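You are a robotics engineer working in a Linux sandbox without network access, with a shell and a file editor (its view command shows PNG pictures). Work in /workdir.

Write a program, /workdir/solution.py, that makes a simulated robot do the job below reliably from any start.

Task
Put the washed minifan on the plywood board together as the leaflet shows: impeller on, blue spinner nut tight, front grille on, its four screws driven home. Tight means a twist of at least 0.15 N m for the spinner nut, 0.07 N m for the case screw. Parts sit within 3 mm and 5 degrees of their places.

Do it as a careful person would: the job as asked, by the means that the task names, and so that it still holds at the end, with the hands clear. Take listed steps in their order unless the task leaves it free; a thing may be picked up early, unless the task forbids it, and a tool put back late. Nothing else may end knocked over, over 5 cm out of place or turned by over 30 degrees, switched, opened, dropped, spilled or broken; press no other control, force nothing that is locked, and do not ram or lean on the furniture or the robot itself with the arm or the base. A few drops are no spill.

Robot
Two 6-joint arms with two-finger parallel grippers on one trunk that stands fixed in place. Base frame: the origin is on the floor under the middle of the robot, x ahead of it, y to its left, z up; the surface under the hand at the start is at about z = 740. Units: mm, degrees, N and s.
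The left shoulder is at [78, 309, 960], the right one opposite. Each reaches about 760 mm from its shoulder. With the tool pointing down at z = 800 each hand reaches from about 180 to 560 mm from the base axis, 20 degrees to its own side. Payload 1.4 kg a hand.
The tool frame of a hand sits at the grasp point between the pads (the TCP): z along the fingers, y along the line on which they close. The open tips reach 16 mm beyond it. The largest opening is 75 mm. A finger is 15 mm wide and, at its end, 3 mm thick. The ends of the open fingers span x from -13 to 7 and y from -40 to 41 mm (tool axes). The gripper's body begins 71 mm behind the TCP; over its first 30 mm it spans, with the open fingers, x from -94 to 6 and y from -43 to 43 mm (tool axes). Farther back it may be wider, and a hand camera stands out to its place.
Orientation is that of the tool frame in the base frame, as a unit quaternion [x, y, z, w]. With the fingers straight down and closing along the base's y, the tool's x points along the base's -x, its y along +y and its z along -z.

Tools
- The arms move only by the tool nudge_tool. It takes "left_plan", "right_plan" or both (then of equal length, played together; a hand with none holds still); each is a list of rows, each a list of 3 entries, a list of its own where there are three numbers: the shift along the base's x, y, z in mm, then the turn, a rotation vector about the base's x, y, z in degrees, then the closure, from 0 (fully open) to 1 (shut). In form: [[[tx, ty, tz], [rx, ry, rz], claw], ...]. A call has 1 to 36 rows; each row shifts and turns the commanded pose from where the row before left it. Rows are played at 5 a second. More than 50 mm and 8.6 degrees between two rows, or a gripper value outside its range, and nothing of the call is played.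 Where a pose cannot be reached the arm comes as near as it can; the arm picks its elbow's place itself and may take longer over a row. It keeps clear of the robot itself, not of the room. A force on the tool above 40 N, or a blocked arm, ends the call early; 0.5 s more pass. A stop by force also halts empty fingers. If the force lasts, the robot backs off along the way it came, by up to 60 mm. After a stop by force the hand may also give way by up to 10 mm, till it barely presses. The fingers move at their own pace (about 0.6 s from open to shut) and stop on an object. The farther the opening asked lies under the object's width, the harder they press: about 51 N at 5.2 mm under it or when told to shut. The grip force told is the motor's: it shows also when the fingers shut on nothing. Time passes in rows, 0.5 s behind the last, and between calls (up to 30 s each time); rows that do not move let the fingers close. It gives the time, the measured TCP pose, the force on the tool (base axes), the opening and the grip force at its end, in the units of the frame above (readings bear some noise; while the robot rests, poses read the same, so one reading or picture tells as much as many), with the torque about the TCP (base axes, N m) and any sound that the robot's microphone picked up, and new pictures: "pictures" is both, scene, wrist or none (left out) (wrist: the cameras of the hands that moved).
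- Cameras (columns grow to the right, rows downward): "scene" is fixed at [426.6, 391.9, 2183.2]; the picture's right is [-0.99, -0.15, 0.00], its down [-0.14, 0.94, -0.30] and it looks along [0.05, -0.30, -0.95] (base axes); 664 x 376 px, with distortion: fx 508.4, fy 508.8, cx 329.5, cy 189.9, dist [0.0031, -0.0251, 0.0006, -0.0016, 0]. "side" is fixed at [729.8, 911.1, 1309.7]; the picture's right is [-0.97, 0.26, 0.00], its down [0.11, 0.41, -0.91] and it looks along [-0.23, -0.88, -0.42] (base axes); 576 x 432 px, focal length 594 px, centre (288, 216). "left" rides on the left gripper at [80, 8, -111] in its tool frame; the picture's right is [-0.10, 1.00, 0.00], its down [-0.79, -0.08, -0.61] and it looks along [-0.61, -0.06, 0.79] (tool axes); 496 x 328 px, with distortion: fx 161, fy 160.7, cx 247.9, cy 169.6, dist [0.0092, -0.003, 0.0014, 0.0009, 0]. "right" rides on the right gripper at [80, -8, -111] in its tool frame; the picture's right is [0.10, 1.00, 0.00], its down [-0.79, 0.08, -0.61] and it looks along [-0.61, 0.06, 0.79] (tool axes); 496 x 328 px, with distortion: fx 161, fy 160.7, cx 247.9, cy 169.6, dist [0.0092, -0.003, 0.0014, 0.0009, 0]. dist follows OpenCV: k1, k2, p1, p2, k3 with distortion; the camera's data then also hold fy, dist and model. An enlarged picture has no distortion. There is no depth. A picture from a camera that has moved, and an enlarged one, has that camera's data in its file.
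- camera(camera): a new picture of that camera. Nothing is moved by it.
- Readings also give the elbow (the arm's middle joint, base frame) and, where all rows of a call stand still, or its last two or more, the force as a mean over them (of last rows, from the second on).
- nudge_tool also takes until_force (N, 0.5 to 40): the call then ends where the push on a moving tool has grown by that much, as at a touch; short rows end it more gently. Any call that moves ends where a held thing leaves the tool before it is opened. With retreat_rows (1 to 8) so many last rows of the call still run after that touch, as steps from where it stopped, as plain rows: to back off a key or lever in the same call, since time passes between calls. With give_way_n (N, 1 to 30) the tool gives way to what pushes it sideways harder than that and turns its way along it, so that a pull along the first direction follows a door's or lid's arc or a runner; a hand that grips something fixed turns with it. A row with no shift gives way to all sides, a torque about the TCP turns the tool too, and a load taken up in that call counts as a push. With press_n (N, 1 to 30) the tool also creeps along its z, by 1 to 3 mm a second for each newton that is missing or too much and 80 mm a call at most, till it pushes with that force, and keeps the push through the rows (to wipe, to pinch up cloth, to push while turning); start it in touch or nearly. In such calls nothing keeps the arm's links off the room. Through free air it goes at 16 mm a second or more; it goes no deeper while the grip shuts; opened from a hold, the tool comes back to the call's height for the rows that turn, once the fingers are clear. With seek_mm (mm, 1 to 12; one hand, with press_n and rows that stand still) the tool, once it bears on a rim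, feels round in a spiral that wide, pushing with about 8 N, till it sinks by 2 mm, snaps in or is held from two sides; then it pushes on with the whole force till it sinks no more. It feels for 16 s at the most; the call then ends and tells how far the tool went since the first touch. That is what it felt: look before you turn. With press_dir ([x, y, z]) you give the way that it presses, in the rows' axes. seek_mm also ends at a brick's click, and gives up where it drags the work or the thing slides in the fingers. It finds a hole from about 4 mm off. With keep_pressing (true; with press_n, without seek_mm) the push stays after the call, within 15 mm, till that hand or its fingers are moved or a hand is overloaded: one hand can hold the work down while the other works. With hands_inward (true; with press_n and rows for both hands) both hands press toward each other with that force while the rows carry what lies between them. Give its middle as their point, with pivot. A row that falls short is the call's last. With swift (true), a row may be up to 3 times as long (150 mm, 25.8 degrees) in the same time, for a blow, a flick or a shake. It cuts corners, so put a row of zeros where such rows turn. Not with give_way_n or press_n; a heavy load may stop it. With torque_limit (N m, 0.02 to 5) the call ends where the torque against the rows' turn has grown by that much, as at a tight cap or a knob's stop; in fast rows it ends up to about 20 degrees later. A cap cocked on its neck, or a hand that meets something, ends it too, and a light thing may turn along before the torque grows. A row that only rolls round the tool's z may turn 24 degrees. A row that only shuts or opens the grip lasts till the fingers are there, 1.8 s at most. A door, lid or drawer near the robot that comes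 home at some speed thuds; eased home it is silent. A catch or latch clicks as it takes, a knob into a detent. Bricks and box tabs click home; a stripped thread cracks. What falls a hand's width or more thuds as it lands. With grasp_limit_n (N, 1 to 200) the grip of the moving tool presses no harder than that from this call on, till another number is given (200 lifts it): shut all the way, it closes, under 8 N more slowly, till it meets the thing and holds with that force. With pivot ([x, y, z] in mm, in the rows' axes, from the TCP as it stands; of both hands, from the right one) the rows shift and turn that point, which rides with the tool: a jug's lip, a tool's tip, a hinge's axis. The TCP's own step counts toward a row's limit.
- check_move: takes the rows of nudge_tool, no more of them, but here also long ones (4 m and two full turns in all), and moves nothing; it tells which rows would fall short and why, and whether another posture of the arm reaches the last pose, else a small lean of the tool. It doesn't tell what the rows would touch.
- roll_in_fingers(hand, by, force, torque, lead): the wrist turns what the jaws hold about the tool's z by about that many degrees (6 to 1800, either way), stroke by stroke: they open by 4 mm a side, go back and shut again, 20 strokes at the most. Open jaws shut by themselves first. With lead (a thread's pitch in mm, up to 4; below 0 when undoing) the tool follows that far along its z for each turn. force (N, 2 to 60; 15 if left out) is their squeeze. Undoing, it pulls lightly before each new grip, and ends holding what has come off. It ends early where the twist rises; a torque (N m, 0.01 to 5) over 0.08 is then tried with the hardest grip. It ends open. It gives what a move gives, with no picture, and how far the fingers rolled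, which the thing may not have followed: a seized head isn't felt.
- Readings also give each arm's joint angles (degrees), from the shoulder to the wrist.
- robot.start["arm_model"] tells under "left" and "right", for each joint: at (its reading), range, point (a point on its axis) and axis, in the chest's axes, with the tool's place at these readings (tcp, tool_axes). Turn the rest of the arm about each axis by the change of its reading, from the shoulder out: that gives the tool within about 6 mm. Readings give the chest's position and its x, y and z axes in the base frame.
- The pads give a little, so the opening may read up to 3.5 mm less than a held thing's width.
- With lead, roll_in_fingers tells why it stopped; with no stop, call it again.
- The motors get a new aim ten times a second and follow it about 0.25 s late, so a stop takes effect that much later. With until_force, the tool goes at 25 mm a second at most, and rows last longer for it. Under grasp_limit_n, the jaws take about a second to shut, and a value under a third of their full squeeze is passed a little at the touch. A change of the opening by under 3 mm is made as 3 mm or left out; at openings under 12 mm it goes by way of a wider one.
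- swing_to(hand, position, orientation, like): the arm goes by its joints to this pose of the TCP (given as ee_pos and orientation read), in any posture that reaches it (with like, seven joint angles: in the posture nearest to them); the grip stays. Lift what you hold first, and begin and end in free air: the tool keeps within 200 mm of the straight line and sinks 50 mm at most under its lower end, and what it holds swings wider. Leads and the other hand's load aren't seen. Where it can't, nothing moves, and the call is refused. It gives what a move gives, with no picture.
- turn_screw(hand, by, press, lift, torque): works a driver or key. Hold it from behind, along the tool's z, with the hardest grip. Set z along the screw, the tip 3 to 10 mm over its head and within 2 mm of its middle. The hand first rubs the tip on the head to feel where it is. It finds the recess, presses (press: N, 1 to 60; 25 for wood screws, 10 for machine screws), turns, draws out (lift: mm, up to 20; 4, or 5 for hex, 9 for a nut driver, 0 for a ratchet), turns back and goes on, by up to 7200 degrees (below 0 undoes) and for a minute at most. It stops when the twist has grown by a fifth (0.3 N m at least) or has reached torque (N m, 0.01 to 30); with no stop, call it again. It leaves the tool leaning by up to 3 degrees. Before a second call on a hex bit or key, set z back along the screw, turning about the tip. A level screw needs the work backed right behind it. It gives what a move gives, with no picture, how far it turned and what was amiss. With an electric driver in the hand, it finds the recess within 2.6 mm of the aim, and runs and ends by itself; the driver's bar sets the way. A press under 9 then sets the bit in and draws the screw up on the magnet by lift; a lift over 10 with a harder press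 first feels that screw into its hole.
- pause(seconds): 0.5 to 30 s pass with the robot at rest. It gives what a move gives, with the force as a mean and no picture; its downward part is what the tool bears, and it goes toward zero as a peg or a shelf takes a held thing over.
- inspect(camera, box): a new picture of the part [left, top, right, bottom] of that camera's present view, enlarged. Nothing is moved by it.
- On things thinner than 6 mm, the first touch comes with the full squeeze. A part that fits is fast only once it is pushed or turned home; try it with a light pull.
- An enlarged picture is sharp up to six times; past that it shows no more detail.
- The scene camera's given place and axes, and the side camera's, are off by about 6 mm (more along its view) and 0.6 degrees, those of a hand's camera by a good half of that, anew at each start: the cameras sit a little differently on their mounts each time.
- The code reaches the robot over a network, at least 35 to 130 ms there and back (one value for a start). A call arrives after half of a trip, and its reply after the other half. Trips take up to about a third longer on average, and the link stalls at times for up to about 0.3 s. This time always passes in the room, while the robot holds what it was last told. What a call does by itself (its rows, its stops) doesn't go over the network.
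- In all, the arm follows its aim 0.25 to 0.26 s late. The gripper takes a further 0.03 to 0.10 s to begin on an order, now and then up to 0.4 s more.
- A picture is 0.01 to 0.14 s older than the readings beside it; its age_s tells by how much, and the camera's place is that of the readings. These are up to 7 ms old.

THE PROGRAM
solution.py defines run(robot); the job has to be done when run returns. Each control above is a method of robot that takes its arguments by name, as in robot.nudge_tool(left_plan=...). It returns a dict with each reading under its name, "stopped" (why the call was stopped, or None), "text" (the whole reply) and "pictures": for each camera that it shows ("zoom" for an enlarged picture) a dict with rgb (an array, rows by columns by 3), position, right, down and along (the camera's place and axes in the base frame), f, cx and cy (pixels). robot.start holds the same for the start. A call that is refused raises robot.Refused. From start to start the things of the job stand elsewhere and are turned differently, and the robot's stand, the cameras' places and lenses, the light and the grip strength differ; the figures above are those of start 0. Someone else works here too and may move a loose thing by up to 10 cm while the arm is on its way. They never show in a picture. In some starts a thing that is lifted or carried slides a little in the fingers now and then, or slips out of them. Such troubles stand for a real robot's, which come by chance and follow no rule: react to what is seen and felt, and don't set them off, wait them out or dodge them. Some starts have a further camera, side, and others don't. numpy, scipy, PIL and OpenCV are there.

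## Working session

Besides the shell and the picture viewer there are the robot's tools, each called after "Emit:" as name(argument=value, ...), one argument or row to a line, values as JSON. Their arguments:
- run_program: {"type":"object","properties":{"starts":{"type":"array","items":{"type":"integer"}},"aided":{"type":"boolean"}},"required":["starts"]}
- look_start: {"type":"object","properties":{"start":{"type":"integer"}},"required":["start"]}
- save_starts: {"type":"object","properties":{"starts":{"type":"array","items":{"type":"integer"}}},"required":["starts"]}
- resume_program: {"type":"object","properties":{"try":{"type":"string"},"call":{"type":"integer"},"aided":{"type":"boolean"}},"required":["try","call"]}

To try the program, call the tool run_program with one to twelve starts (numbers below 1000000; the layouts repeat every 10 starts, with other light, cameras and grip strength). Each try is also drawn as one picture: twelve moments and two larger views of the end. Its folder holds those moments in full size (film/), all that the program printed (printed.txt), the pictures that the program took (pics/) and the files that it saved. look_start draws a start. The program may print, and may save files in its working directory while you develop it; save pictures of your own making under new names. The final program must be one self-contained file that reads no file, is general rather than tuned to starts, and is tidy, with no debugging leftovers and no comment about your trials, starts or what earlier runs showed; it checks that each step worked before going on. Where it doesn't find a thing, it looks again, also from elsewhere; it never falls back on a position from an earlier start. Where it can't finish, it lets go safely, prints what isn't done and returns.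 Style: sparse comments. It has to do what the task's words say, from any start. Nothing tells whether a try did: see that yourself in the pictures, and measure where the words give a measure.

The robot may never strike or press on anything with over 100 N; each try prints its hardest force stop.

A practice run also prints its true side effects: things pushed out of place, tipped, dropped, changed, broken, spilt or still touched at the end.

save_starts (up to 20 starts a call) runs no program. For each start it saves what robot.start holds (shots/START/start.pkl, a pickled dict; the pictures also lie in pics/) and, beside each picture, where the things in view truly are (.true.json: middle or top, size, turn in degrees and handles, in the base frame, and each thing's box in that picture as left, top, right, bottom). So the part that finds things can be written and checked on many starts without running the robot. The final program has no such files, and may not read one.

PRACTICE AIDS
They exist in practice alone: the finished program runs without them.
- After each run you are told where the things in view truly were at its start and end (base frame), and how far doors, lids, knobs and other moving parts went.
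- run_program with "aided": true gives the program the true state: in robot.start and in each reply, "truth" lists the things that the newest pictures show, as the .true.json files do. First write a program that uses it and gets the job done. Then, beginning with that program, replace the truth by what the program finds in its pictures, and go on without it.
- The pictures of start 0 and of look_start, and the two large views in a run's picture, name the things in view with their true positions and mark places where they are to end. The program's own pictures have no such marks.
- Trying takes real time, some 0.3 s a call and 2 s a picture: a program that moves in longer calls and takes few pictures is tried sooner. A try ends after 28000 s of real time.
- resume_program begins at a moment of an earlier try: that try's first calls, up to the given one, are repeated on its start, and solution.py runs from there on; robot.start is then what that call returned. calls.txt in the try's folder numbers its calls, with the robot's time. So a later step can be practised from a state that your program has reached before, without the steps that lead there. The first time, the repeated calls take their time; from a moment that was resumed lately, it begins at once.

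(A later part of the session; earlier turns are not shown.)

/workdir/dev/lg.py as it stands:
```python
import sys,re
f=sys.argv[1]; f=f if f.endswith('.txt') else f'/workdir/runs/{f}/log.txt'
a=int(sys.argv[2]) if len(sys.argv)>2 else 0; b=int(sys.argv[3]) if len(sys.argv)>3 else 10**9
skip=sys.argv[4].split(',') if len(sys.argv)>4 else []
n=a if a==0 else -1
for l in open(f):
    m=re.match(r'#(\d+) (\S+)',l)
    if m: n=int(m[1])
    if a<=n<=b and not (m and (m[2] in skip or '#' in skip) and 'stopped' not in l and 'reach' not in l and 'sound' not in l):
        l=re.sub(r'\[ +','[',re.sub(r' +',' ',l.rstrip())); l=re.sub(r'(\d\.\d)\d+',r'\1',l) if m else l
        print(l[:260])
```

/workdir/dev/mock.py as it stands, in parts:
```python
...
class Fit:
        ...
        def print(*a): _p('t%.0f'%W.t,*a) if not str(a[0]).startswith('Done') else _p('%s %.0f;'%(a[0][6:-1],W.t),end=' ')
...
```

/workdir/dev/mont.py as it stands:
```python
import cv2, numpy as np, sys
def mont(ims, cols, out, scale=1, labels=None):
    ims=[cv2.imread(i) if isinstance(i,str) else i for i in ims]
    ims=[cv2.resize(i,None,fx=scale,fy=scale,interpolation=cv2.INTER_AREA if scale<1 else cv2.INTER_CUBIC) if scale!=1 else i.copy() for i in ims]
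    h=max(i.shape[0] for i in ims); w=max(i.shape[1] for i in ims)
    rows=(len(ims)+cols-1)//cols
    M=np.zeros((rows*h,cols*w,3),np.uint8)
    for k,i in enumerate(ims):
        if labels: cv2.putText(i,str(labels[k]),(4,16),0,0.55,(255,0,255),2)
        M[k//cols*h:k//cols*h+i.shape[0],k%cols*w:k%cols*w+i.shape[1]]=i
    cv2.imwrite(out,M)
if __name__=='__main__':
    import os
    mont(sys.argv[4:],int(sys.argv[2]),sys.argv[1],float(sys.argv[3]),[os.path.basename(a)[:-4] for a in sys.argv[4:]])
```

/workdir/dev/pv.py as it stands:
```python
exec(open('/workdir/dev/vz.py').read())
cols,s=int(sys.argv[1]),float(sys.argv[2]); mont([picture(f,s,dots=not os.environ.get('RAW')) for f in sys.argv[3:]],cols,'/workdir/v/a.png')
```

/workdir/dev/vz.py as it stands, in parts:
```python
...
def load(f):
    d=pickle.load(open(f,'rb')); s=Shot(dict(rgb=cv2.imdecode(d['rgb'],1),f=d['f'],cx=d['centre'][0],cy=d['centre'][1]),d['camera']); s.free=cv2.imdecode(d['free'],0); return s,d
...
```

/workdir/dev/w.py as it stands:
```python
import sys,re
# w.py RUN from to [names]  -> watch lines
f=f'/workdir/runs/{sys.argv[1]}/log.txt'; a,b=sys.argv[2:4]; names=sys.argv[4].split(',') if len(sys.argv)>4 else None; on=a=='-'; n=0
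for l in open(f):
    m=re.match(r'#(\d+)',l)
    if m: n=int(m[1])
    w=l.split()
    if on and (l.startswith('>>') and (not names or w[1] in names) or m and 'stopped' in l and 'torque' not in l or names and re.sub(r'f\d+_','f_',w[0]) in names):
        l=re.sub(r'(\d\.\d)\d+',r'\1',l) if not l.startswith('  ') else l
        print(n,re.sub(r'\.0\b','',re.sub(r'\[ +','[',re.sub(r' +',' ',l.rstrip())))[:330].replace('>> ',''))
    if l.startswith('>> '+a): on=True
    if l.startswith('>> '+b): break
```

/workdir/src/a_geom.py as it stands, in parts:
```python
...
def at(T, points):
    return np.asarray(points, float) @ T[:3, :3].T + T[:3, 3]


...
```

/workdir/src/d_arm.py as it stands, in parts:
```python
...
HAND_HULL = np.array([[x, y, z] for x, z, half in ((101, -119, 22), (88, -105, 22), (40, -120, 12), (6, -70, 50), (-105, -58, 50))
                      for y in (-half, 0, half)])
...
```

```bash
cd /workdir && for s in 10 13; do echo == $s; python3 dev/w.py 033_start$s put_grille xxx | cut -c1-300; done
```

```text
== 10
342 take t485 screw True 8 [1 -0 11.6]
345 DROPPED screw [168.6 -75.3 24.8] [('case scre', [([350, -96, 757], 41, 80), ([289, -103, 773], -137, 0), ([289, -170, 773], -137, 0), ([255, -133, 773], -137, 0)])]
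345 in_hand screw False [1 -0 11.6] [-0.5 -0 -0.8]
345 set_on t489 screw False [239.2 -150.2 -3.9] tilt 0.3
349 lay t493 screw
361 take t502 screw True 8 [1 -0 11.3]
362 in_hand screw True [1.8 0.1 11.4 ] [-0.5 -0 -0.8]
366 set_on t512 screw True [-2.2 -0 -4.4] tilt 0.5
384 #384 take t529.7 r at [224.7 -78.6 -21.9] err [0. 0. 0.] [0. -0. -0.] F [-0.4 -0.9 0.5] M [-0, 0, 0] gap 0 39.2 stopped in row 5 (right hand): the held thing left the tool; the commanded pose is now the measured one stopped in row 5 (right hand): the held thing left the tool; the commanded pose 
385 take t531 screw False 22.1 None
397 take t540 screw True 8 [0.9 -0 11]
400 DROPPED screw [135.4 -112.8 28.4] [('case scre', [([350, -96, 757], 41, 80), ([610, -81, 846], 161, 0), ([321, -84, 757], -119, 80)])]
400 in_hand screw False [0.9 -0 11] [-0.4 -0. -0.8]
400 set_on t545 screw False [207.5 -38 -0.2] tilt 0.5
404 lay t548 screw
408 take t551 screw False 22.1 None
411 take t554 screw False 22.1 None
418 take t558 screw False 22.1 None
431 take t569 screw True 8 [1 -0 11.3 ]
432 in_hand screw True [1 0.4 11.8] [-0.4 -0 -0.9 ]
440 set_on t583 screw True [-1.2 -0 -4.5] tilt 0.8
445 take t590 screw False 21.8 None
448 take t594 screw False 21.8 None
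451 take t597 screw False 21.8 None
454 take t600 screw False 21.8 None
480 #480 travel t626.8 r at [98.6 61.2 30] err [0. 0. 0.] [0. 0. -0.] F [2.1 -1.5 5.5] M [0.2, 0, -0] gap 74.5 0 stopped in row 9 (right hand): the force on the tool passed its limit at 48 N (the readings are from after the stop); the commanded pose is now the measured one stops so far: 1, the harde
482 #482 travel t630.8 r at [87 66.9 29.6] err [0. 0. 0.] [-0. -0. -0.] F [-2.5 -2.5 5.1] M [0.2, 0, 0] gap 74.5 0.1 stopped in row 12 (right hand): the force on the tool passed its limit at 54 N (the readings are from after the stop); the commanded pose is now the measured one stops so far: 2, the 
484 #484 travel t635.9 r at [89.5 67.6 30.5] err [0. 0. 0.] [-0. -0. 0.] F [-2.2 -2.2 5.8] M [0.2, 0, -0] gap 74.5 0.1 stopped in row 16 (right hand): the force on the tool passed its limit at 49 N (the readings are from after the stop); the commanded pose is now the measured one stops so far: 3, th
485 search FAILED the right arm was stopped on its way: stopped in row 16 (right hand): the force on the tool passed its limit at 49 N (the readings are from after the stop); the commanded pose is now the measured one
485 put_screws FAILED the right arm was stopped on its way: stopped in row 16 (right hand): the force on the tool passed its limit at 49 N (the readings are from after the stop); the commanded pose is now the measured one
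486 return_driver t638 call 486
501 slide_board t662 [-98.6 45.6 -0. ] [604.5 -45.4 840.9] -138.5 [('motor cag', [([610, -53, 797], -139, 0)])]
501 return_board t662 call 502
== 13
84 take t137 screw True 7.6 [0.5 0 10.2]
87 DROPPED screw [168.4 -73.5 19.2 ] [('case scre', [([429, -213, 763], -92, 0), ([367, -217, 773], -92, 0), ([416, -264, 773], -92, 0), ([366, -262, 773], -92, 0)])]
87 in_hand screw False [0.5 0 10.2] [-0.6 0. -0.7]
87 set_on t141 screw False [243. -143.9 -7.6] tilt 0.4
91 lay t145 screw
98 take t153 screw True 7.8 [1.3 0 10.9]
101 DROPPED screw [183.8 -34.8 15.8] [('case scre', [([429, -213, 763], -92, 0), ([367, -217, 773], -92, 0), ([468, -229, 763], -87, 0), ([366, -262, 773], -92, 0)])]
101 in_hand screw False [1.3 0 10.9] [-0.6 0. -0.7]
101 set_on t158 screw False [258.9 -105.2 -12] tilt 0.7
105 lay t162 screw
120 take t176 screw True 7.8 [1.1 0 11.3]
123 DROPPED screw [128.6 -59.6 71.4 ] [('case scre', [([429, -213, 763], -92, 0), ([443, -162, 757], -33, 80), ([468, -229, 763], -87, 0), ([366, -262, 773], -92, 0)])]
123 in_hand screw False [1.1 0 11.3] [-0.6 0. -0.7]
123 set_on t181 screw False [202.7 -129.8 43.3] tilt 0.3
127 lay t185 screw
134 take t194 screw True 7.8 [1.7 -0 10.6]
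135 in_hand screw True [1.2 0.5 10.4] [-0.6 -0 -0.7]
141 set_on t207 screw True [-0.7 -0.6 -5.2] tilt 0.5
146 take t215 screw False 21.9 None
149 take t219 screw False 21.9 None
152 take t222 screw False 21.9 None
155 take t225 screw False 21.9 None
158 take t228 screw False 21.9 None
161 take t232 screw False 21.9 None
199 #199 travel t273.7 r at [-59.8 -126.9 19.4] err [0. 0. 0.] [0. 0. -0.] F [0.5 0.6 8.1] M [-0.2, -0.1, -0] gap 74.5 0 stopped in row 13 (right hand): the force on the tool passed its limit at 60 N (the readings are from after the stop); the commanded pose is now the measured one stops so far: 1, 
208 search FAILED the screw was not found
208 put_screws FAILED the screw was not found
210 return_driver t286 call 210
219 #219 slide_board t304.3 r at [53.5 -78.2 -65.6] err [0. 0. 0.] [-0. 0. 0.] F [-1.6 -1.3 0. ] M [-0, 0, -0] gap 0 45.8 stopped in row 32 (right hand): the held thing left the tool; the commanded pose is now the measured one stops so far: 1, the hardest at 60 N | stopped in row 32 (right hand): th
233 slide_board FAILED the fan is not to be seen
233 return_board FAILED the fan is not to be seen
```

```bash
cd /workdir && python3 dev/lg.py 033_start1 783 836 | cut -c1-200; ls runs/033_start1 | grep -v pkl; ls runs/033_start1/film
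```

```text
#783 travel t1192.8 r at [310.1 80.0 90.5] err [-0.4 -0.4 0.7] [-0.2 0.1 0. ] F [0.8 0.1 0.3] M [0.0, 0.0, 0.0] gap 74.9 0.1
 f310_screwdriver score 0.33 n 140 off [-0.71 -12.71 2.87 -5.89 0.08 0.26] 0.1s
 f311_screwdriver score 0.84 n 138 off [5.38 1.41 -5.75 1.16 -0.64 -0.05] 0.1s
>> search t1193 screwdriver [336.39 -234.81 760.6 ] on board [251.87 60.17 -80.04] -108.75724696612583 [('cross scr', [([336.0, -234.0, 769.0], 69.0, 22)])]
#796 travel t1199.4 r at [297.1 87.3 -35.8] err [-0.2 0.0 0.5] [0.0 -0.1 -0.2] F [-0.4 0.2 1. ] M [0.0, 0.0, -0.0] gap 57.7 0.1
 f312_screwdriver score 0.71 n 91 off [2.07 -2.42 -1.13 0.15 -0.07 0.01] 0.1s
#798 take t1201.7 r at [297.9 85.2 -69.1] err [0.0 -0.6 4.2] [-0.3 0.2 0.2] F [0.9 2.6 9.4] M [0.1, 0.1, -0.1] gap 57.7 0.1
 f313_screwdriver score 0.62 n 80 off [-0.04 0.43 0.14 0.11 -0.09 0. ] 0.1s
#800 take t1203.5 r at [300.3 84.5 -69.3] err [-2.2 -1.5 4.3] [-0.7 0.8 0.0] F [-2.2 2.3 6.1] M [0.1, -0.0, 0.0] gap 33.2 33.9
#801 take t1205.3 r at [299.7 85.7 -44.8] err [1.3 -0.6 -0.7] [0.2 -0.4 -0.1] F [0.4 0.7 -2.5] M [0.0, -0.0, -0.0] gap 33.2 33.5
>> take t1205 screwdriver True 33.2 [-151.71 -0.92 -37.36]
#802 travel t1212.3 r at [330.6 -54.6 -43.6] err [-1.5 -0.6 0.7] [0.0 -0.1 0.2] F [-0.9 -0.4 -0.1] M [0.0, 0.0, -0.0] gap 33.2 33.7
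 f314_screwdriver score 0.77 n 65 off [1.61 4.51 -1.06 1.57 -0.86 -0.02] 0.1s
>> in_hand screwdriver True [-153.18 -5.43 -36.12] [0.96 0.03 0.28]
#804 settle t1213.5 r at [328.4 -55.8 -57.9] err [0.1 0.5 0.1] [0.5 -0.0 -0.2] F [0.3 -0.8 0.7] M [0.0, 0.0, 0.0] gap 33.2 33.2
#805 lay t1215.6 r at [328.2 -55.6 -69.9] err [0.4 0.5 3.2] [0.5 0.4 -0.4] F [4.6 -5.2 17.4] M [-0.3, 0.0, 0.1] gap 33.2 34.0
#806 release t1216.4 r at [327.7 -55.8 -69.1] err [0.4 0.6 2.0] [0.7 0.6 -0.3] F [2.8 -3. 9.1] M [-0.3, -0.0, 0.0] gap 33.2 34.0
#807 release t1217.5 r at [320.8 -55.6 -68.4] err [5.9 4.7 2.3] [1.9 -0.6 -0.9] F [2.3 -1.2 5.6] M [-0.1, 0.0, 0.0] gap 57.7 0.1
#808 release t1219.5 r at [320.3 -55.5 -24.0] err [0.6 0.0 -0.4] [0.2 0.2 -0.0] F [0.5 0.1 -1. ] M [-0.0, 0.0, 0.0] gap 58.1 0.1
>> lay t1220 screwdriver
#810 travel t1223.9 r at [243.1 -34.5 162.9] err [0.1 1.2 0.6] [0.2 0.2 -0.0] F [-1.1 -0.1 0.4] M [0.0, 0.0, 0.0] gap 74.9 0.1
#813 travel t1226.7 r at [341.9 -61.9 90.0] err [-0.0 -0.5 0.1] [-0.0 -0.1 0.2] F [1.1 1. 0. ] M [-0.0, 0.0, 0.0] gap 74.9 0.1
 f316_screwdriver score 0.34 n 140 off [-0.37 26.04 0.36 8.65 0.05 -0.38] 0.1s
 f317_screwdriver score 0.60 n 140 off [4.65 -3.84 0.25 0.39 -0.08 -0.01] 0.1s
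#816 travel t1230.0 r at [167.3 -126.8 156.8] err [-0.4 -0.0 -0.6] [-0.1 -0.0 -0.4] F [-0.4 -0.9 -0.6] M [0.0, -0.0, 0.0] gap 74.9 0.1
#819 travel t1233.4 r at [315.1 33.0 162.7] err [2.2 -0.0 0.3] [0.2 -0.2 0.1 ] F [1.1 0. -0.5] M [0.0, -0.0, -0.0] gap 74.9 0.1
#822 travel t1235.9 r at [342.9 -63.1 90. ] err [-0.3 -0.8 0.2] [-0.1 0.2 0.2] F [0. 0.7 -0.4] M [0.0, -0.0, -0.0] gap 74.9 0.0
 f320_screwdriver score 0.33 n 140 off [0.22 23.78 2.13 7.49 0.04 -0.32] 0.1s
 f321_screwdriver score 0.58 n 140 off [3.98 -6.03 -1.77 -0.4 -0.19 0.02] 0.1s
#826 travel t1239.0 r at [409.3 14.9 81.4] err [4.0 -0.4 4.6] [-0.1 -1.1 -0.7] F [26.7 0.4 28.1] M [-0.1, 5.3, 0.0] gap 74.9 0.1
 f322_screwdriver score 0.23 n 140 off [3.21 27.41 19.82 1.35 -0.04 -0.07] 0.1s
 f323_screwdriver score 0.39 n 110 off [0.18 -33.95 -21.04 -3.45 -0.13 0.16] 0.1s
#829 travel t1243.7 r at [87.0 61.9 146.5] err [-5.5 -0.2 -3.8] [-0.5 1.0 0.3] F [-2.5 -0.8 -1.5] M [-0.0, 0.0, 0.0] gap 74.9 0.1
#830 settle t1244.5 r at [81.3 65.9 149.6] err [0.1 0.3 -0.7] [-0.1 0.2 0.1] F [-4.6 -1.3 -2.2] M [0.0, 0.0, 0.0] gap 74.9 0.0
#833 travel t1247.5 r at [-4.0 -100.3 120.7] err [-0.1 1.2 0.8] [0.2 0.0 0.1] F [-1.1 -1.3 -0.7] M [0.0, 0.0, 0.0] gap 74.9 0.0
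#836 travel t1250.0 r at [-71.3 24.2 90.3] err [-0.9 -1.4 -0.7] [-0.2 0.1 0.1] F [0.1 -0.7 -0.1] M [0.0, 0.0, 0.0] gap 74.9 0.0
>> search FAILED the screwdriver was not found
>> return_driver FAILED the screwdriver was not found
calls.txt
film
film.png
log.txt
pics
printed.txt
solution.py
00_0s.png
01_45s.png
02_93s.png
03_133s.png
04_211s.png
05_292s.png
06_452s.png
07_623s.png
08_773s.png
09_906s.png
10_1119s.png
11_1281s.png
```

```bash
cd /workdir && python3 dev/lg.py 033_start2 715 746 | cut -c1-220; python3 dev/w.py 033_start2 - draw_board | cut -c1-250
```

```text
#717 travel t1090.6 r at [185.3 -106.6 43.3] err [-0.2 -1.3 -0.4] [0.0 0.0 0.0] F [1.7 -0.1 0.6] M [0.0, 0.0, -0.0] gap 74.5 0.1
 f255_holders score 0.76 n 110 off [1.99 0.34 -2.34 0.2 0.1 0.17] 0.2s
#720 travel t1093.7 r at [176.9 -126.7 -27.8] err [0.6 -0.5 0.7] [-0.1 -0.0 -0.1] F [0.6 -0.5 -0.2] M [-0.0, 0.0, -0.0] gap 38.9 0.1
 f256_holders score 0.85 n 109 off [-0.14 1.29 -2.15 0.25 0.08 0.25] 0.2s
#722 grip_peg t1096.0 r at [174.4 -126.7 -68.3] err [-0.9 -0.1 0.1] [-0.2 -0.0 0.1] F [0.1 -0.3 0.7] M [-0.0, 0.0, 0.0] gap 38.9 0.0
#723 grip_peg t1097.1 r at [174.6 -126.7 -68.8] err [-0.9 -0.3 -0.3] [-0.2 0.0 0.1] F [1. 0.1 0. ] M [0.0, 0.0, 0.0] gap 17.7 58.7
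#724 slide_board t1101.9 r at [133.9 -93.5 -67.4 ] err [-44.4 -46.4 2.1] [-11.3 10.2 2.1] F [-6.9 -13.7 6.3] M [0.3, 0.3, 0.0] gap 18.9 59.0
#725 slide_board t1106.1 r at [105.3 -59.5 -67.2] err [-61.4 -57.8 3.6] [-13.1 14.6 2.5] F [-12.4 -17.3 4.9] M [0.5, 0.3, 0.1] gap 18.9 59.4
#726 release t1107.5 r at [109.3 -63.7 -66.5] err [-3.3 -4.8 1.8] [-0.4 0.4 1.1] F [-2.9 -7.2 0.2] M [0.7, 0.1, 0.0] gap 18.7 59.5
#727 release t1108.5 r at [108.2 -62.6 -67.5] err [-2.5 -3.5 0.8] [-0.2 0.2 0.5] F [2.2 0.5 0.5] M [0.0, -0.0, 0.0] gap 37.7 0.1
#728 release t1110.5 r at [108.1 -62.7 -24.1] err [0.0 -0.0 -1.6] [-0.0 0.1 0.2] F [-0.4 1. -1.3] M [-0.0, 0.0, 0.0] gap 37.7 0.0
#730 travel t1113.9 r at [18.8 -72.4 134.5] err [-1.3 -0.2 1.5] [-0.3 0.0 -0.1] F [-2.2 -1.8 -2.1] M [0.0, 0.0, -0.0] gap 74.6 0.1
 f257_grille score 0.80 n 326 off [8.02 -8.6 0.96 0.02 -0.02 -0.05] 0.6s
>> slide_board t1114 [-76.94 86.22 0. ] [518.58 58.77 841.07] -76.8947119896601 [('motor cag', [([526.0, 59.0, 797.0], -77.0, 0)])]
#733 travel t1117.8 r at [185.9 -108.0 43.4] err [-0.2 -1.3 -0.3] [0.2 -0.6 0.0] F [0.8 0. 0.7] M [0.0, 0.0, 0.0] gap 74.6 0.0
 f258_holders score 0.77 n 111 off [-0.78 0.32 -2.26 0.2 0.2 0.25] 0.2s
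#736 travel t1120.2 r at [174.6 -125.5 -28.0] err [1.6 -0.6 0.7] [0.0 0.1 -0.3] F [0.1 -0.7 1.5] M [-0.0, 0.0, -0.0] gap 37.7 0.0
 f259_holders score 0.85 n 109 off [-0.79 1.32 -2.01 0.33 0.1 0.28] 0.2s
#738 grip_peg t1122.5 r at [173.2 -124.6 -67.5 ] err [0.7 0.9 1.0] [0.0 0.0 -0.2] F [-0.4 0.3 0.7] M [0.0, -0.0, -0.0] gap 37.7 0.0
#739 grip_peg t1123.5 r at [173.4 -124.5 -67.5 ] err [0.9 0.7 1.0] [0.0 0.0 -0.2] F [0.3 -1.1 -0.3] M [0.1, 0.0, 0.0] gap 17.5 58.9
#740 slide_board t1125.5 r at [170.9 -122.4 -67.5] err [-21.7 -17.5 -0.0] [-3.4 5.4 0.1] F [-6.2 -8.5 3.1] M [0.5, 0.1, -0.0] gap 17.7 58.8
#741 slide_board t1127.9 r at [169.4 -120.1 -67.5] err [-41.4 -32.9 -0.0] [-7.2 10.2 0.5] F [-8.5 -12. 2.6] M [0.6, 0.2, 0.0] gap 17.9 59.5
#742 release t1128.9 r at [171.9 -122.6 -67.3] err [-1.9 -3. 1.2] [-0.5 0.9 0.0] F [0.9 -2.8 -0.3] M [0.5, 0.1, -0.0] gap 17.9 59.5
#743 release t1130.0 r at [170.0 -121.6 -68. ] err [-1.3 -0.9 0.6] [-0.3 0.4 0.3] F [1.6 1.3 0.3] M [0.0, 0.0, -0.0] gap 37.7 0.0
#744 release t1131.8 r at [169.2 -121.4 -23.7] err [0.2 0.6 -0.7] [-0.1 0.3 -0.2] F [2.8 1.2 -1.6] M [-0.0, -0.0, -0.0] gap 37.7 0.1
#746 travel t1135.1 r at [20.1 -72.0 132.5] err [-0.5 -1.6 -0.4] [-0.0 0.0 0.3] F [0.2 0.1 -0.3] M [-0.0, 0.0, -0.0] gap 74.8 0.1
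 f260_grille score 0.81 n 326 off [5.08 -3.44 0.96 0.04 -0.02 -0.26] 0.4s
>> slide_board t1135 [-14.43 27.19 0. ] [519.4 58.65 841.07] -76.97281113291703 [('motor cag', [([527.0, 59.0, 797.0], -77.0, 0)])]
13 calibrate t23 right [-0 0.2 0.5 -0.6 2.3 -1.4 -0 -0.8 1.3] [538.6 80.3 840.9] [('motor cag', [([547, 80, 797], -76, 0)])]
30 slide_board t51 [74.9 -96.3 0. ] [479.7 -16.6 840.9] -78.3 [('motor cag', [([486, -14, 797], -79, 0)])]
30 draw_board t2 call 31
```

```bash
cd /workdir && cat > dev/t50.py <<'E'
exec(open('/workdir/dev/vz.py').read())
s,d=load('/workdir/runs/033_start1/f322_screwdriver.pkl'); m=d['meta']; print(m['joints'],m['bias'],m['q7'],m['hand'][:3,3],m['hand'][:3,2], at(m['hand'],HAND_HULL))
import pickle
st=pickle.load(open('/workdir/shots/1/start.pkl','rb'))
print(st['arm_model']['right'])
E
python3 dev/t50.py; python3 dev/pv.py 3 1 runs/033_start1/f31[1247]_screwdriver.pkl runs/033_start1/f32[12]_screwdriver.pkl
```

```text
[ -1.85 -18.81 133.78  68.34   0.89   4.89] [ 0.61  0.34  0.19 -5.02 -1.   -2.38  1.77 -1.08 -0.13] [-1.8, -18.8, 0.0, 133.8, 68.3, 89.2, 4.9] [ 187.04 -301.61  922.39] [ 0.02 -0.   -1.  ] [[  82.37 -316.65 1039.28]
 [  83.81 -294.7  1039.26]
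 [  85.25 -272.74 1039.23]
 [  95.63 -317.54 1025.56]
 [  97.07 -295.58 1025.53]
 [  98.51 -273.63 1025.5 ]
 [ 143.86 -310.66 1041.54]
 [ 144.65 -298.68 1041.53]
 [ 145.43 -286.71 1041.51]
 [ 176.33 -350.93  992.31]
 [ 179.6  -301.04  992.25]
 [ 182.87 -251.14  992.18]
 [ 287.32 -358.22  982.62]
 [ 290.59 -308.33  982.56]
 [ 293.86 -258.44  982.5 ]]
{'at': [25.9, 7.76, 0.0, 84.4, 88.05, 89.96, 25.66], 'range': [[-148.0, 173.0], [-88.0, 118.0], [0.0, 0.0], [2.0, 175.0], [-88.0, 88.0], [2.0, 178.0], [-118.0, 118.0]], 'point': [[60.0, -300.0, -40.9], [78.0, -291.2, 0.0], [78.0, -291.2, 0.0], [110.1, -275.7, 261.6], [332.3, -167.7, 312.3], [367.6, -150.6, 238.2], [332.0, -167.9, 203.0]], 'axis': [[0.0, 0.0, 1.0], [-0.4368, 0.8996, 0.0], [0.0, 0.0, 0.0], [-0.4368, 0.8996, 0.0], [-0.4368, 0.8996, 0.0], [-0.8996, -0.4368, 0.0037], [-0.0036, -0.001, -1.0]], 'slides': [False, False, False, False, False, False, False], 'tcp': [287.5, -168.2, 72.2], 'tool_axes': [[-1.0, -0.0042, 0.0036], [-0.0042, 1.0, -0.001], [-0.0036, -0.001, -1.0]]}
```

View /workdir/v/a.png

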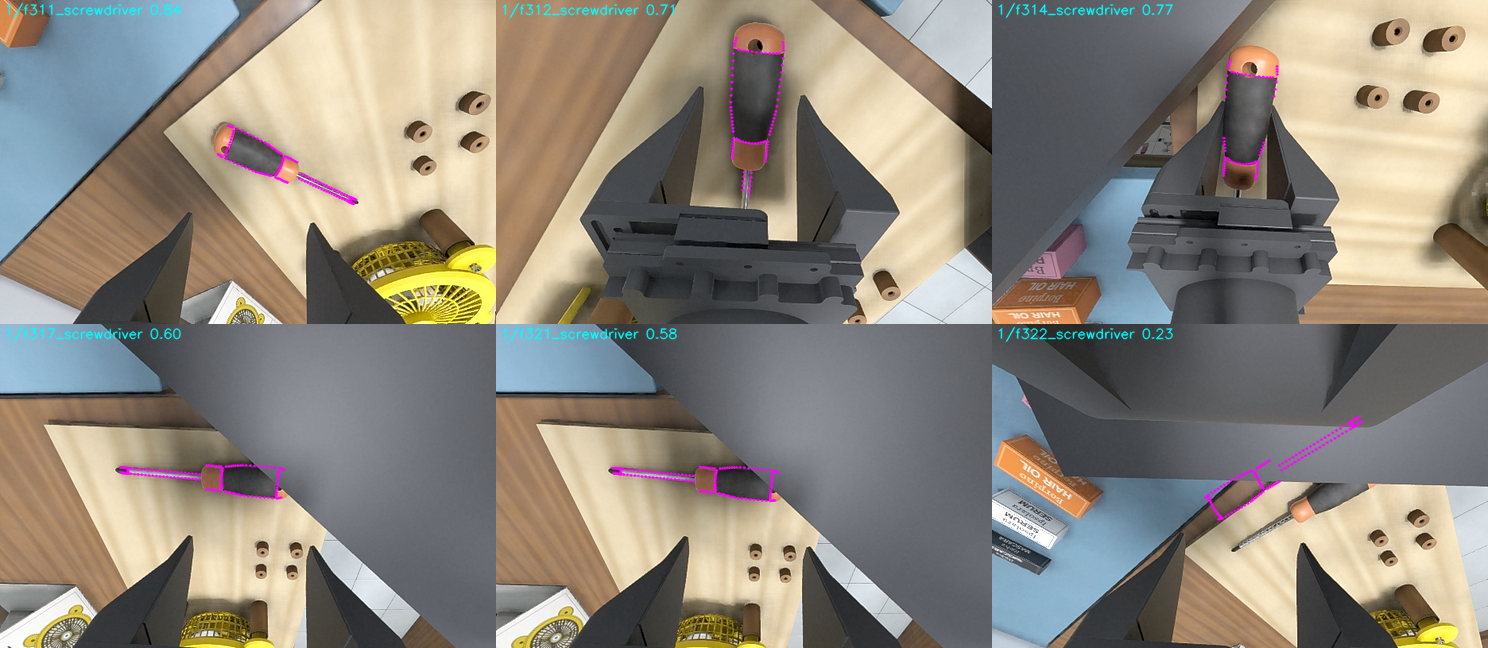

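```bash
cd /workdir && python3 dev/w.py 033_start8 put_screws xxx drive_screw,strokes | cut -c1-150 | head -30; python3 dev/dm.py 033_start8 440 620 | cut -c1-200
```

```text
402 strokes t575 False
403 drive_screw t578 [76.1 -76.1 0. ] [([382, -5, 846], 151, 0)]
451 strokes t665 False
477 strokes t702 False
509 strokes t738 False
531 strokes t768 False
612 strokes t880 False
641 strokes t912 False
662 strokes t938 False
683 strokes t967 False
704 strokes t991 False
732 strokes t1031 False
758 strokes t1069 False
798 strokes t1135 False
838 strokes t1188 False
859 strokes t1215 False
868 drive_screw FAILED time
875 #875 lay t1242.9 r at [300.9 81.4 -57.9] err [0. 0. 0.] [-0. -0. -0.] F [-4.6 -3.2 17.8] M [-2.1, 0.1, -0.5] gap 30 50.4 stopped in row 3 (right h
877 #877 release t1244.6 r at [306 73.3 -52.7] err [0. 0. 0.] [0. -0. 0.] F [-1.5 -1.7 7.1] M [-0.9, -0, -0.2] gap 49.5 0 stopped in row 1 (right hand
902 #902 travel t1273.9 r at [332.5 -50.5 -22.7] err [0. 0. 0.] [0. -0. 0.] F [-0.3 0.2 0.5] M [0, 0, -0] gap 0 41.3 stopped in row 27 (right hand): t

441  45 p -3.1 -0.3 -4.5 M  0.05  0.01  0.03 F 10 | -44 p -5.4 -0.6 -4.3 M  0.01 -0.21  0.07 F  6
   again
   again
449  45 p -3.0 -0.5 -4.7 M  0.04 -0.02  0.02 F  9 | -44 p -3.6  0.9 -3.7 M -0.01 -0.11  0.02 F 10
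451 AIM top 13.67 spot 13.07 [ 1.05 1.5 11.27] tilt 0.7 [148.54 1.42 68.68]  grip 31.5/46.4
   again
   again
466  45 p -2.8  0.3 -4.1 M  0.00  0.17 -0.02 F 11 | -44 p -8.6 -1.2 -3.9 M -0.10  0.26  0.00 F 13
470  45 p -2.8 -0.6 -4.4 M -0.02  0.00 -0.03 F  8 | -44 p -8.2 -0.1 -4.3 M  0.02 -0.01  0.05 F  7
   again
476  45 p -10.0  3.2 -12.1 M -0.09 -0.10 -0.01 F  3
477 AIM top 14.23 spot 12.72 [-4.78 -4.71 20.55] tilt 2.7 [142.3 -1.32 70.04]  grip 31.5/46.3
   again
   again
   again
502  45 p -0.5  0.3 -2.8 M  0.09 -0.11  0.05 F  8 | -45 p -1.8 -0.4 -1.6 M  0.05 -0.38  0.03 F  6
   again
508  45 p -4.3  0.5 -4.9 M -0.01 -0.13 -0.06 F  9
509 AIM top 13.83 spot 12.55 [-2.03 -0.75 18.59] tilt 3.2 [132.51 -0.01 79.58]  grip 31.5/46.1
   again
   again
524  45 p -0.2  0.9 -0.1 M  0.10  0.12 -0.02 F 12 | -44 p -3.3  3.3 -0.8 M  0.10 -0.35  0.08 F  6
   again
530  45 p -0.3  3.1 -3.4 M  0.15 -0.10  0.02 F 11
531 AIM top 13.40 spot 12.37 [-2.4 2.73 13.54] tilt 2.6 [126.43 3.11 91.01]  grip 31.2/45.9
   again
   again
   again
   again
   again
551  45 p -9.5  4.8 -6.5 M  0.12  0.10 -0.07 F 10 | -44 p -17.0 -1.2 -10.1 M -0.00 -0.24  0.06 F  7
   again
   again
   again
   again
   again
568  45 p -5.7 -1.3 -7.7 M  0.01 -0.06 -0.03 F  9 | -44 p -18.4  0.4 -13.6 M  0.04  0.01  0.03 F  8
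   again
   again
   again
   again
   again
581  45 p -7.4  1.1 -7.0 M -0.02 -0.13  0.00 F  7 | -44 p -15.6  0.9 -9.4 M -0.01  0.06  0.02 F 10
   again
587  45 p -8.5  0.3 -8.1 M -0.01 -0.01 -0.02 F  7 | -44 p -21.8  1.5 -11.4 M  0.02  0.04  0.03 F 10
   again
   again
595  45 p -6.1  2.1 -8.9 M  0.04 -0.20 -0.01 F  6 | -43 p -22.6  7.5 -14.7 M  0.10 -0.24  0.03 F  8
   again
   again
611  45 p -13.5  3.4 -13.4 M  0.02 -0.18 -0.01 F  7
612 AIM top 13.52 spot 11.50 [ -7.65 -12.4 22.88] tilt 14.6 [ 99.03 4.05 117.72]  grip 31.0/44.4
```

```bash
cd /workdir && python3 dev/dm.py 033_start8 380 441 | cut -c1-200; echo; python3 dev/dm.py 033_start0 380 660 | cut -c1-200
```

```text
383 AIM top 14.28 spot 14.30 [ 7.18 4.62 20.01] tilt 2.0 [144.63 -1.35 66.37]  grip 32.8/53.9
394  45 p -1.3 -0.0 -2.8 M  0.05  0.32  0.00 F 12 |  16 p -1.8  1.1 -2.6 M  0.03  0.33  0.06 F 14 | -14 p -3.0 -0.4 -2.4 M -0.07  0.19  0.05 F 11 | -44 p -3.8  0.8 -1.6 M -0.05 -0.12  0.02 F  8
400  45 p -0.8  0.5 -2.4 M  0.07  0.40 -0.02 F 14 | -44 p -2.9  1.5 -1.6 M -0.05  0.07  0.03 F 10
404 AIM top 14.41 spot 14.30 [-0.78 -2.52 15.42] tilt 0.2 [145.5 1.46 68.33]  grip 32.8/53.6
   again
417  45 p -2.9 -0.5 -4.0 M  0.04  0.07 -0.04 F 12 |  15 p -3.3 -0.5 -4.5 M -0.01 -0.17  0.04 F  9 | -14 p -3.7  0.9 -5.0 M  0.04 -0.28  0.04 F  7 | -44 p -4.0  1.7 -4.0 M  0.01 -0.20  0.01 F  7
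   again
425  45 p -3.3 -0.8 -4.1 M  0.06  0.10 -0.04 F 11 | -45 p -5.7 -0.5 -3.8 M  0.01 -0.21  0.04 F  7
429  45 p -2.1  0.1 -3.9 M  0.04  0.01 -0.01 F 10 | -44 p -4.8  0.3 -4.7 M  0.07 -0.22  0.04 F  6
433  45 p -3.9 -0.6 -5.0 M -0.01 -0.07 -0.01 F  8 | -44 p -6.0  0.0 -4.2 M -0.04 -0.12  0.05 F  8
437  45 p -3.2  0.4 -4.8 M -0.00  0.14  0.02 F 11 | -44 p -5.4 -0.1 -4.2 M -0.03 -0.06  0.06 F  9
441  45 p -3.1 -0.3 -4.5 M  0.05  0.01  0.03 F 10


403 AIM top 11.73 spot 14.30 [ 7.7 0.36 17.64] tilt 1.7 [142.68 0.84 67.83]  grip 32.8/51.0
   again
416  45 p -2.7 -0.6 -3.2 M  0.11  0.27  0.00 F 12 |  16 p -3.5 -0.3 -3.3 M  0.06  0.19  0.07 F 13 | -14 p -3.9 -1.7 -3.0 M  0.09  0.11  0.02 F 12 | -44 p -3.6 -1.3 -2.5 M  0.05  0.04  0.01 F 12
422  45 p -2.2 -0.8 -2.6 M  0.19  0.25  0.04 F 13 | -44 p -3.5 -0.0 -2.1 M  0.11 -0.11  0.07 F 10
426 AIM top 14.42 spot 14.30 [-1.88 -0.66 15.8 ] tilt 1.7 [144.84 1.11 68.38]  grip 32.8/50.5
   again
439  45 p -3.4 -1.1 -4.6 M  0.00 -0.05 -0.01 F  6 |  16 p -4.8 -2.4 -4.6 M  0.12 -0.01  0.07 F 10 | -14 p -5.7 -3.4 -5.3 M  0.09 -0.32  0.01 F  8 | -44 p -6.0 -2.8 -4.7 M  0.09 -0.15  0.05 F  8
445  45 p -2.2 -0.9 -4.4 M  0.04  0.03  0.00 F  9 | -44 p -4.3 -2.2 -4.5 M  0.12 -0.14  0.07 F  7
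   again
451  45 p -2.8 -1.3 -4.4 M  0.02  0.14 -0.01 F 10 | -44 p -6.2 -1.6 -5.2 M  0.13 -0.09  0.05 F  8
455  45 p -2.7 -0.5 -4.8 M  0.08  0.21 -0.05 F 11 | -44 p -6.1 -2.0 -5.0 M  0.08 -0.34  0.07 F  6
459  45 p -2.6 -1.3 -4.8 M  0.05  0.19  0.02 F 12 | -44 p -5.6 -1.4 -5.3 M  0.11 -0.20  0.03 F  7
463  45 p -2.4 -0.8 -4.8 M  0.04  0.15  0.01 F 11 | -44 p -5.7 -0.8 -5.2 M  0.08 -0.16  0.05 F  8
   again
469  45 p -2.2 -0.3 -5.0 M  0.04 -0.09  0.03 F  7 | -44 p -5.0 -0.8 -5.0 M  0.11 -0.29  0.08 F  7
471 AIM top 13.47 spot 13.07 [ 0.68 2.58 12.83] tilt 0.6 [144.37 -0.49 67.29]  grip 32.8/50.7
   again
   again
486  45 p -2.3 -0.5 -3.8 M  0.09 -0.10 -0.08 F 10 | -44 p -4.9  1.1 -3.7 M  0.11 -0.24  0.09 F  9
490  45 p -1.5 -0.7 -4.0 M  0.17  0.28  0.00 F 12 | -44 p -4.7 -0.7 -4.2 M  0.10 -0.32  0.07 F  7
494  45 p -1.6 -0.9 -3.7 M  0.08  0.06 -0.04 F 10 | -44 p -5.1 -0.1 -3.9 M  0.15 -0.35  0.04 F  6
   again
500  45 p -0.1  0.5 -3.4 M  0.16  0.14  0.01 F 12 | -44 p -4.0 -0.1 -3.7 M  0.06 -0.34  0.06 F  7
504  45 p  0.1 -3.6 -1.6 M  0.05 -0.12  0.01 F  9
505 AIM top 12.86 spot 12.37 [0.76 1.89 9.51] tilt 1.1 [144.77 -0.47 69.22]  grip 32.4/50.8
516  45 p -2.9 -1.1 -4.4 M  0.09  0.18  0.00 F 11 | -45 p -6.2 -1.6 -4.7 M  0.11 -0.29  0.05 F  7
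520  45 p -3.2 -1.8 -4.9 M  0.15  0.22 -0.05 F 11 | -44 p -5.5 -1.9 -4.8 M  0.12 -0.32  0.09 F  7
524  45 p -1.9 -0.5 -4.9 M  0.09  0.20 -0.01 F  9 | -44 p -4.3 -1.5 -4.8 M  0.08 -0.14  0.06 F  8
528  45 p -2.2 -0.8 -4.8 M  0.07 -0.06 -0.05 F  8 | -44 p -4.8 -2.0 -4.8 M  0.06 -0.18  0.07 F  8
532  45 p -2.0 -0.8 -4.5 M  0.12  0.27  0.03 F 12 | -44 p -4.8 -2.2 -5.0 M  0.06 -0.07  0.04 F 10
536  45 p -0.7 -0.1 -4.8 M  0.12  0.34  0.04 F 14 | -44 p -2.8 -2.8 -4.7 M  0.08 -0.13 -0.02 F  8
540  45 p -1.8 -0.7 -3.9 M  0.12  0.22  0.03 F 13 | -44 p -4.4 -1.9 -4.3 M  0.14 -0.15  0.01 F  8
542 AIM top 11.80 spot 11.15 [ 0.01 0.68 11.73] tilt 0.2 [144.74 -0.93 68.37]  grip 32.4/51.0
   again
   again
557  45 p  0.2 -2.6 -1.8 M  0.06  0.04 -0.08 F  9 | -44 p -2.8  0.2 -2.9 M  0.14 -0.29  0.06 F  6
561  45 p -1.2 -1.4 -2.0 M  0.06  0.23 -0.02 F 10 | -44 p -3.4 -2.1 -1.4 M  0.11 -0.17  0.05 F  9
   again
567  45 p -1.3 -2.4 -1.1 M  0.12  0.16 -0.03 F 12 | -44 p -4.1 -3.3 -1.1 M  0.10 -0.25  0.05 F  6
571  45 p -0.7  0.3 -2.5 M  0.13  0.18  0.00 F 11 | -44 p -4.0 -0.2 -3.4 M  0.14 -0.31  0.06 F  6
575  45 p -1.6 -0.3 -3.5 M  0.14  0.21 -0.01 F 11 | -44 p -3.8 -0.7 -3.8 M  0.12 -0.28  0.03 F  7
579  45 p -0.1 -3.8 -1.1 M  0.11  0.31  0.01 F 14
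580 AIM top 11.26 spot 10.27 [0.82 2.86 6.75] tilt 0.2 [147.39 -0.63 68.12]  grip 32.4/50.8
   again
593  45 p -4.7 -2.3 -5.1 M  0.01 -0.05 -0.05 F  8 | -44 p -8.7 -1.8 -5.5 M  0.16 -0.25  0.01 F  6
   again
   again
601  45 p -2.8 -0.5 -5.7 M  0.01 -0.07 -0.02 F  7 | -44 p -6.3 -0.5 -5.8 M  0.13 -0.27  0.07 F  7
   again
607  45 p -4.0 -1.9 -5.2 M  0.06  0.16 -0.01 F 11 | -16 p -1.7 -1.7 -1.3 M -0.05  0.22 -0.03 F  4 | -17 p -10.1 -3.4 -6.3 M  0.09 -0.09  0.05 F 10 | -21 p -11.4 -1.1 -7.2 M  0.03 -0.14  0.12 F 12 | -2
616 AIM top 10.59 spot 10.00 [ 2.87 -2.4 5.89] tilt 2.1 [141.87 -3.05 76.04]  grip 32.0/50.6
   again
629  45 p -2.0 -0.3 -4.5 M  0.13  0.25  0.02 F 14 |  42 p  3.7  0.2 -1.2 M -0.09 -0.16 -0.03 F -3 |  41 p -0.7 -1.7 -4.6 M -0.03  0.05  0.04 F 11 |  37 p -0.7 -1.6 -5.3 M  0.09  0.03  0.06 F 13 |  32 
635 AIM top 10.99 spot 10.00 [9.11 1.73 8.41] tilt 1.8 [142.35 -1.71 75.38]  grip 32.0/51.0
645 AIM top 14.21 spot 14.30 [ 3.09 -2.61 14.36] tilt 1.4 [143.9 1.14 74.81]  grip 32.0/51.2
   again
658  45 p -2.5  0.3 -3.7 M  0.14  0.29  0.02 F 12 |  16 p -3.3  0.2 -3.6 M  0.04 -0.03  0.05 F  9 | -14 p -5.6  0.5 -4.0 M  0.10 -0.30  0.04 F  7
```

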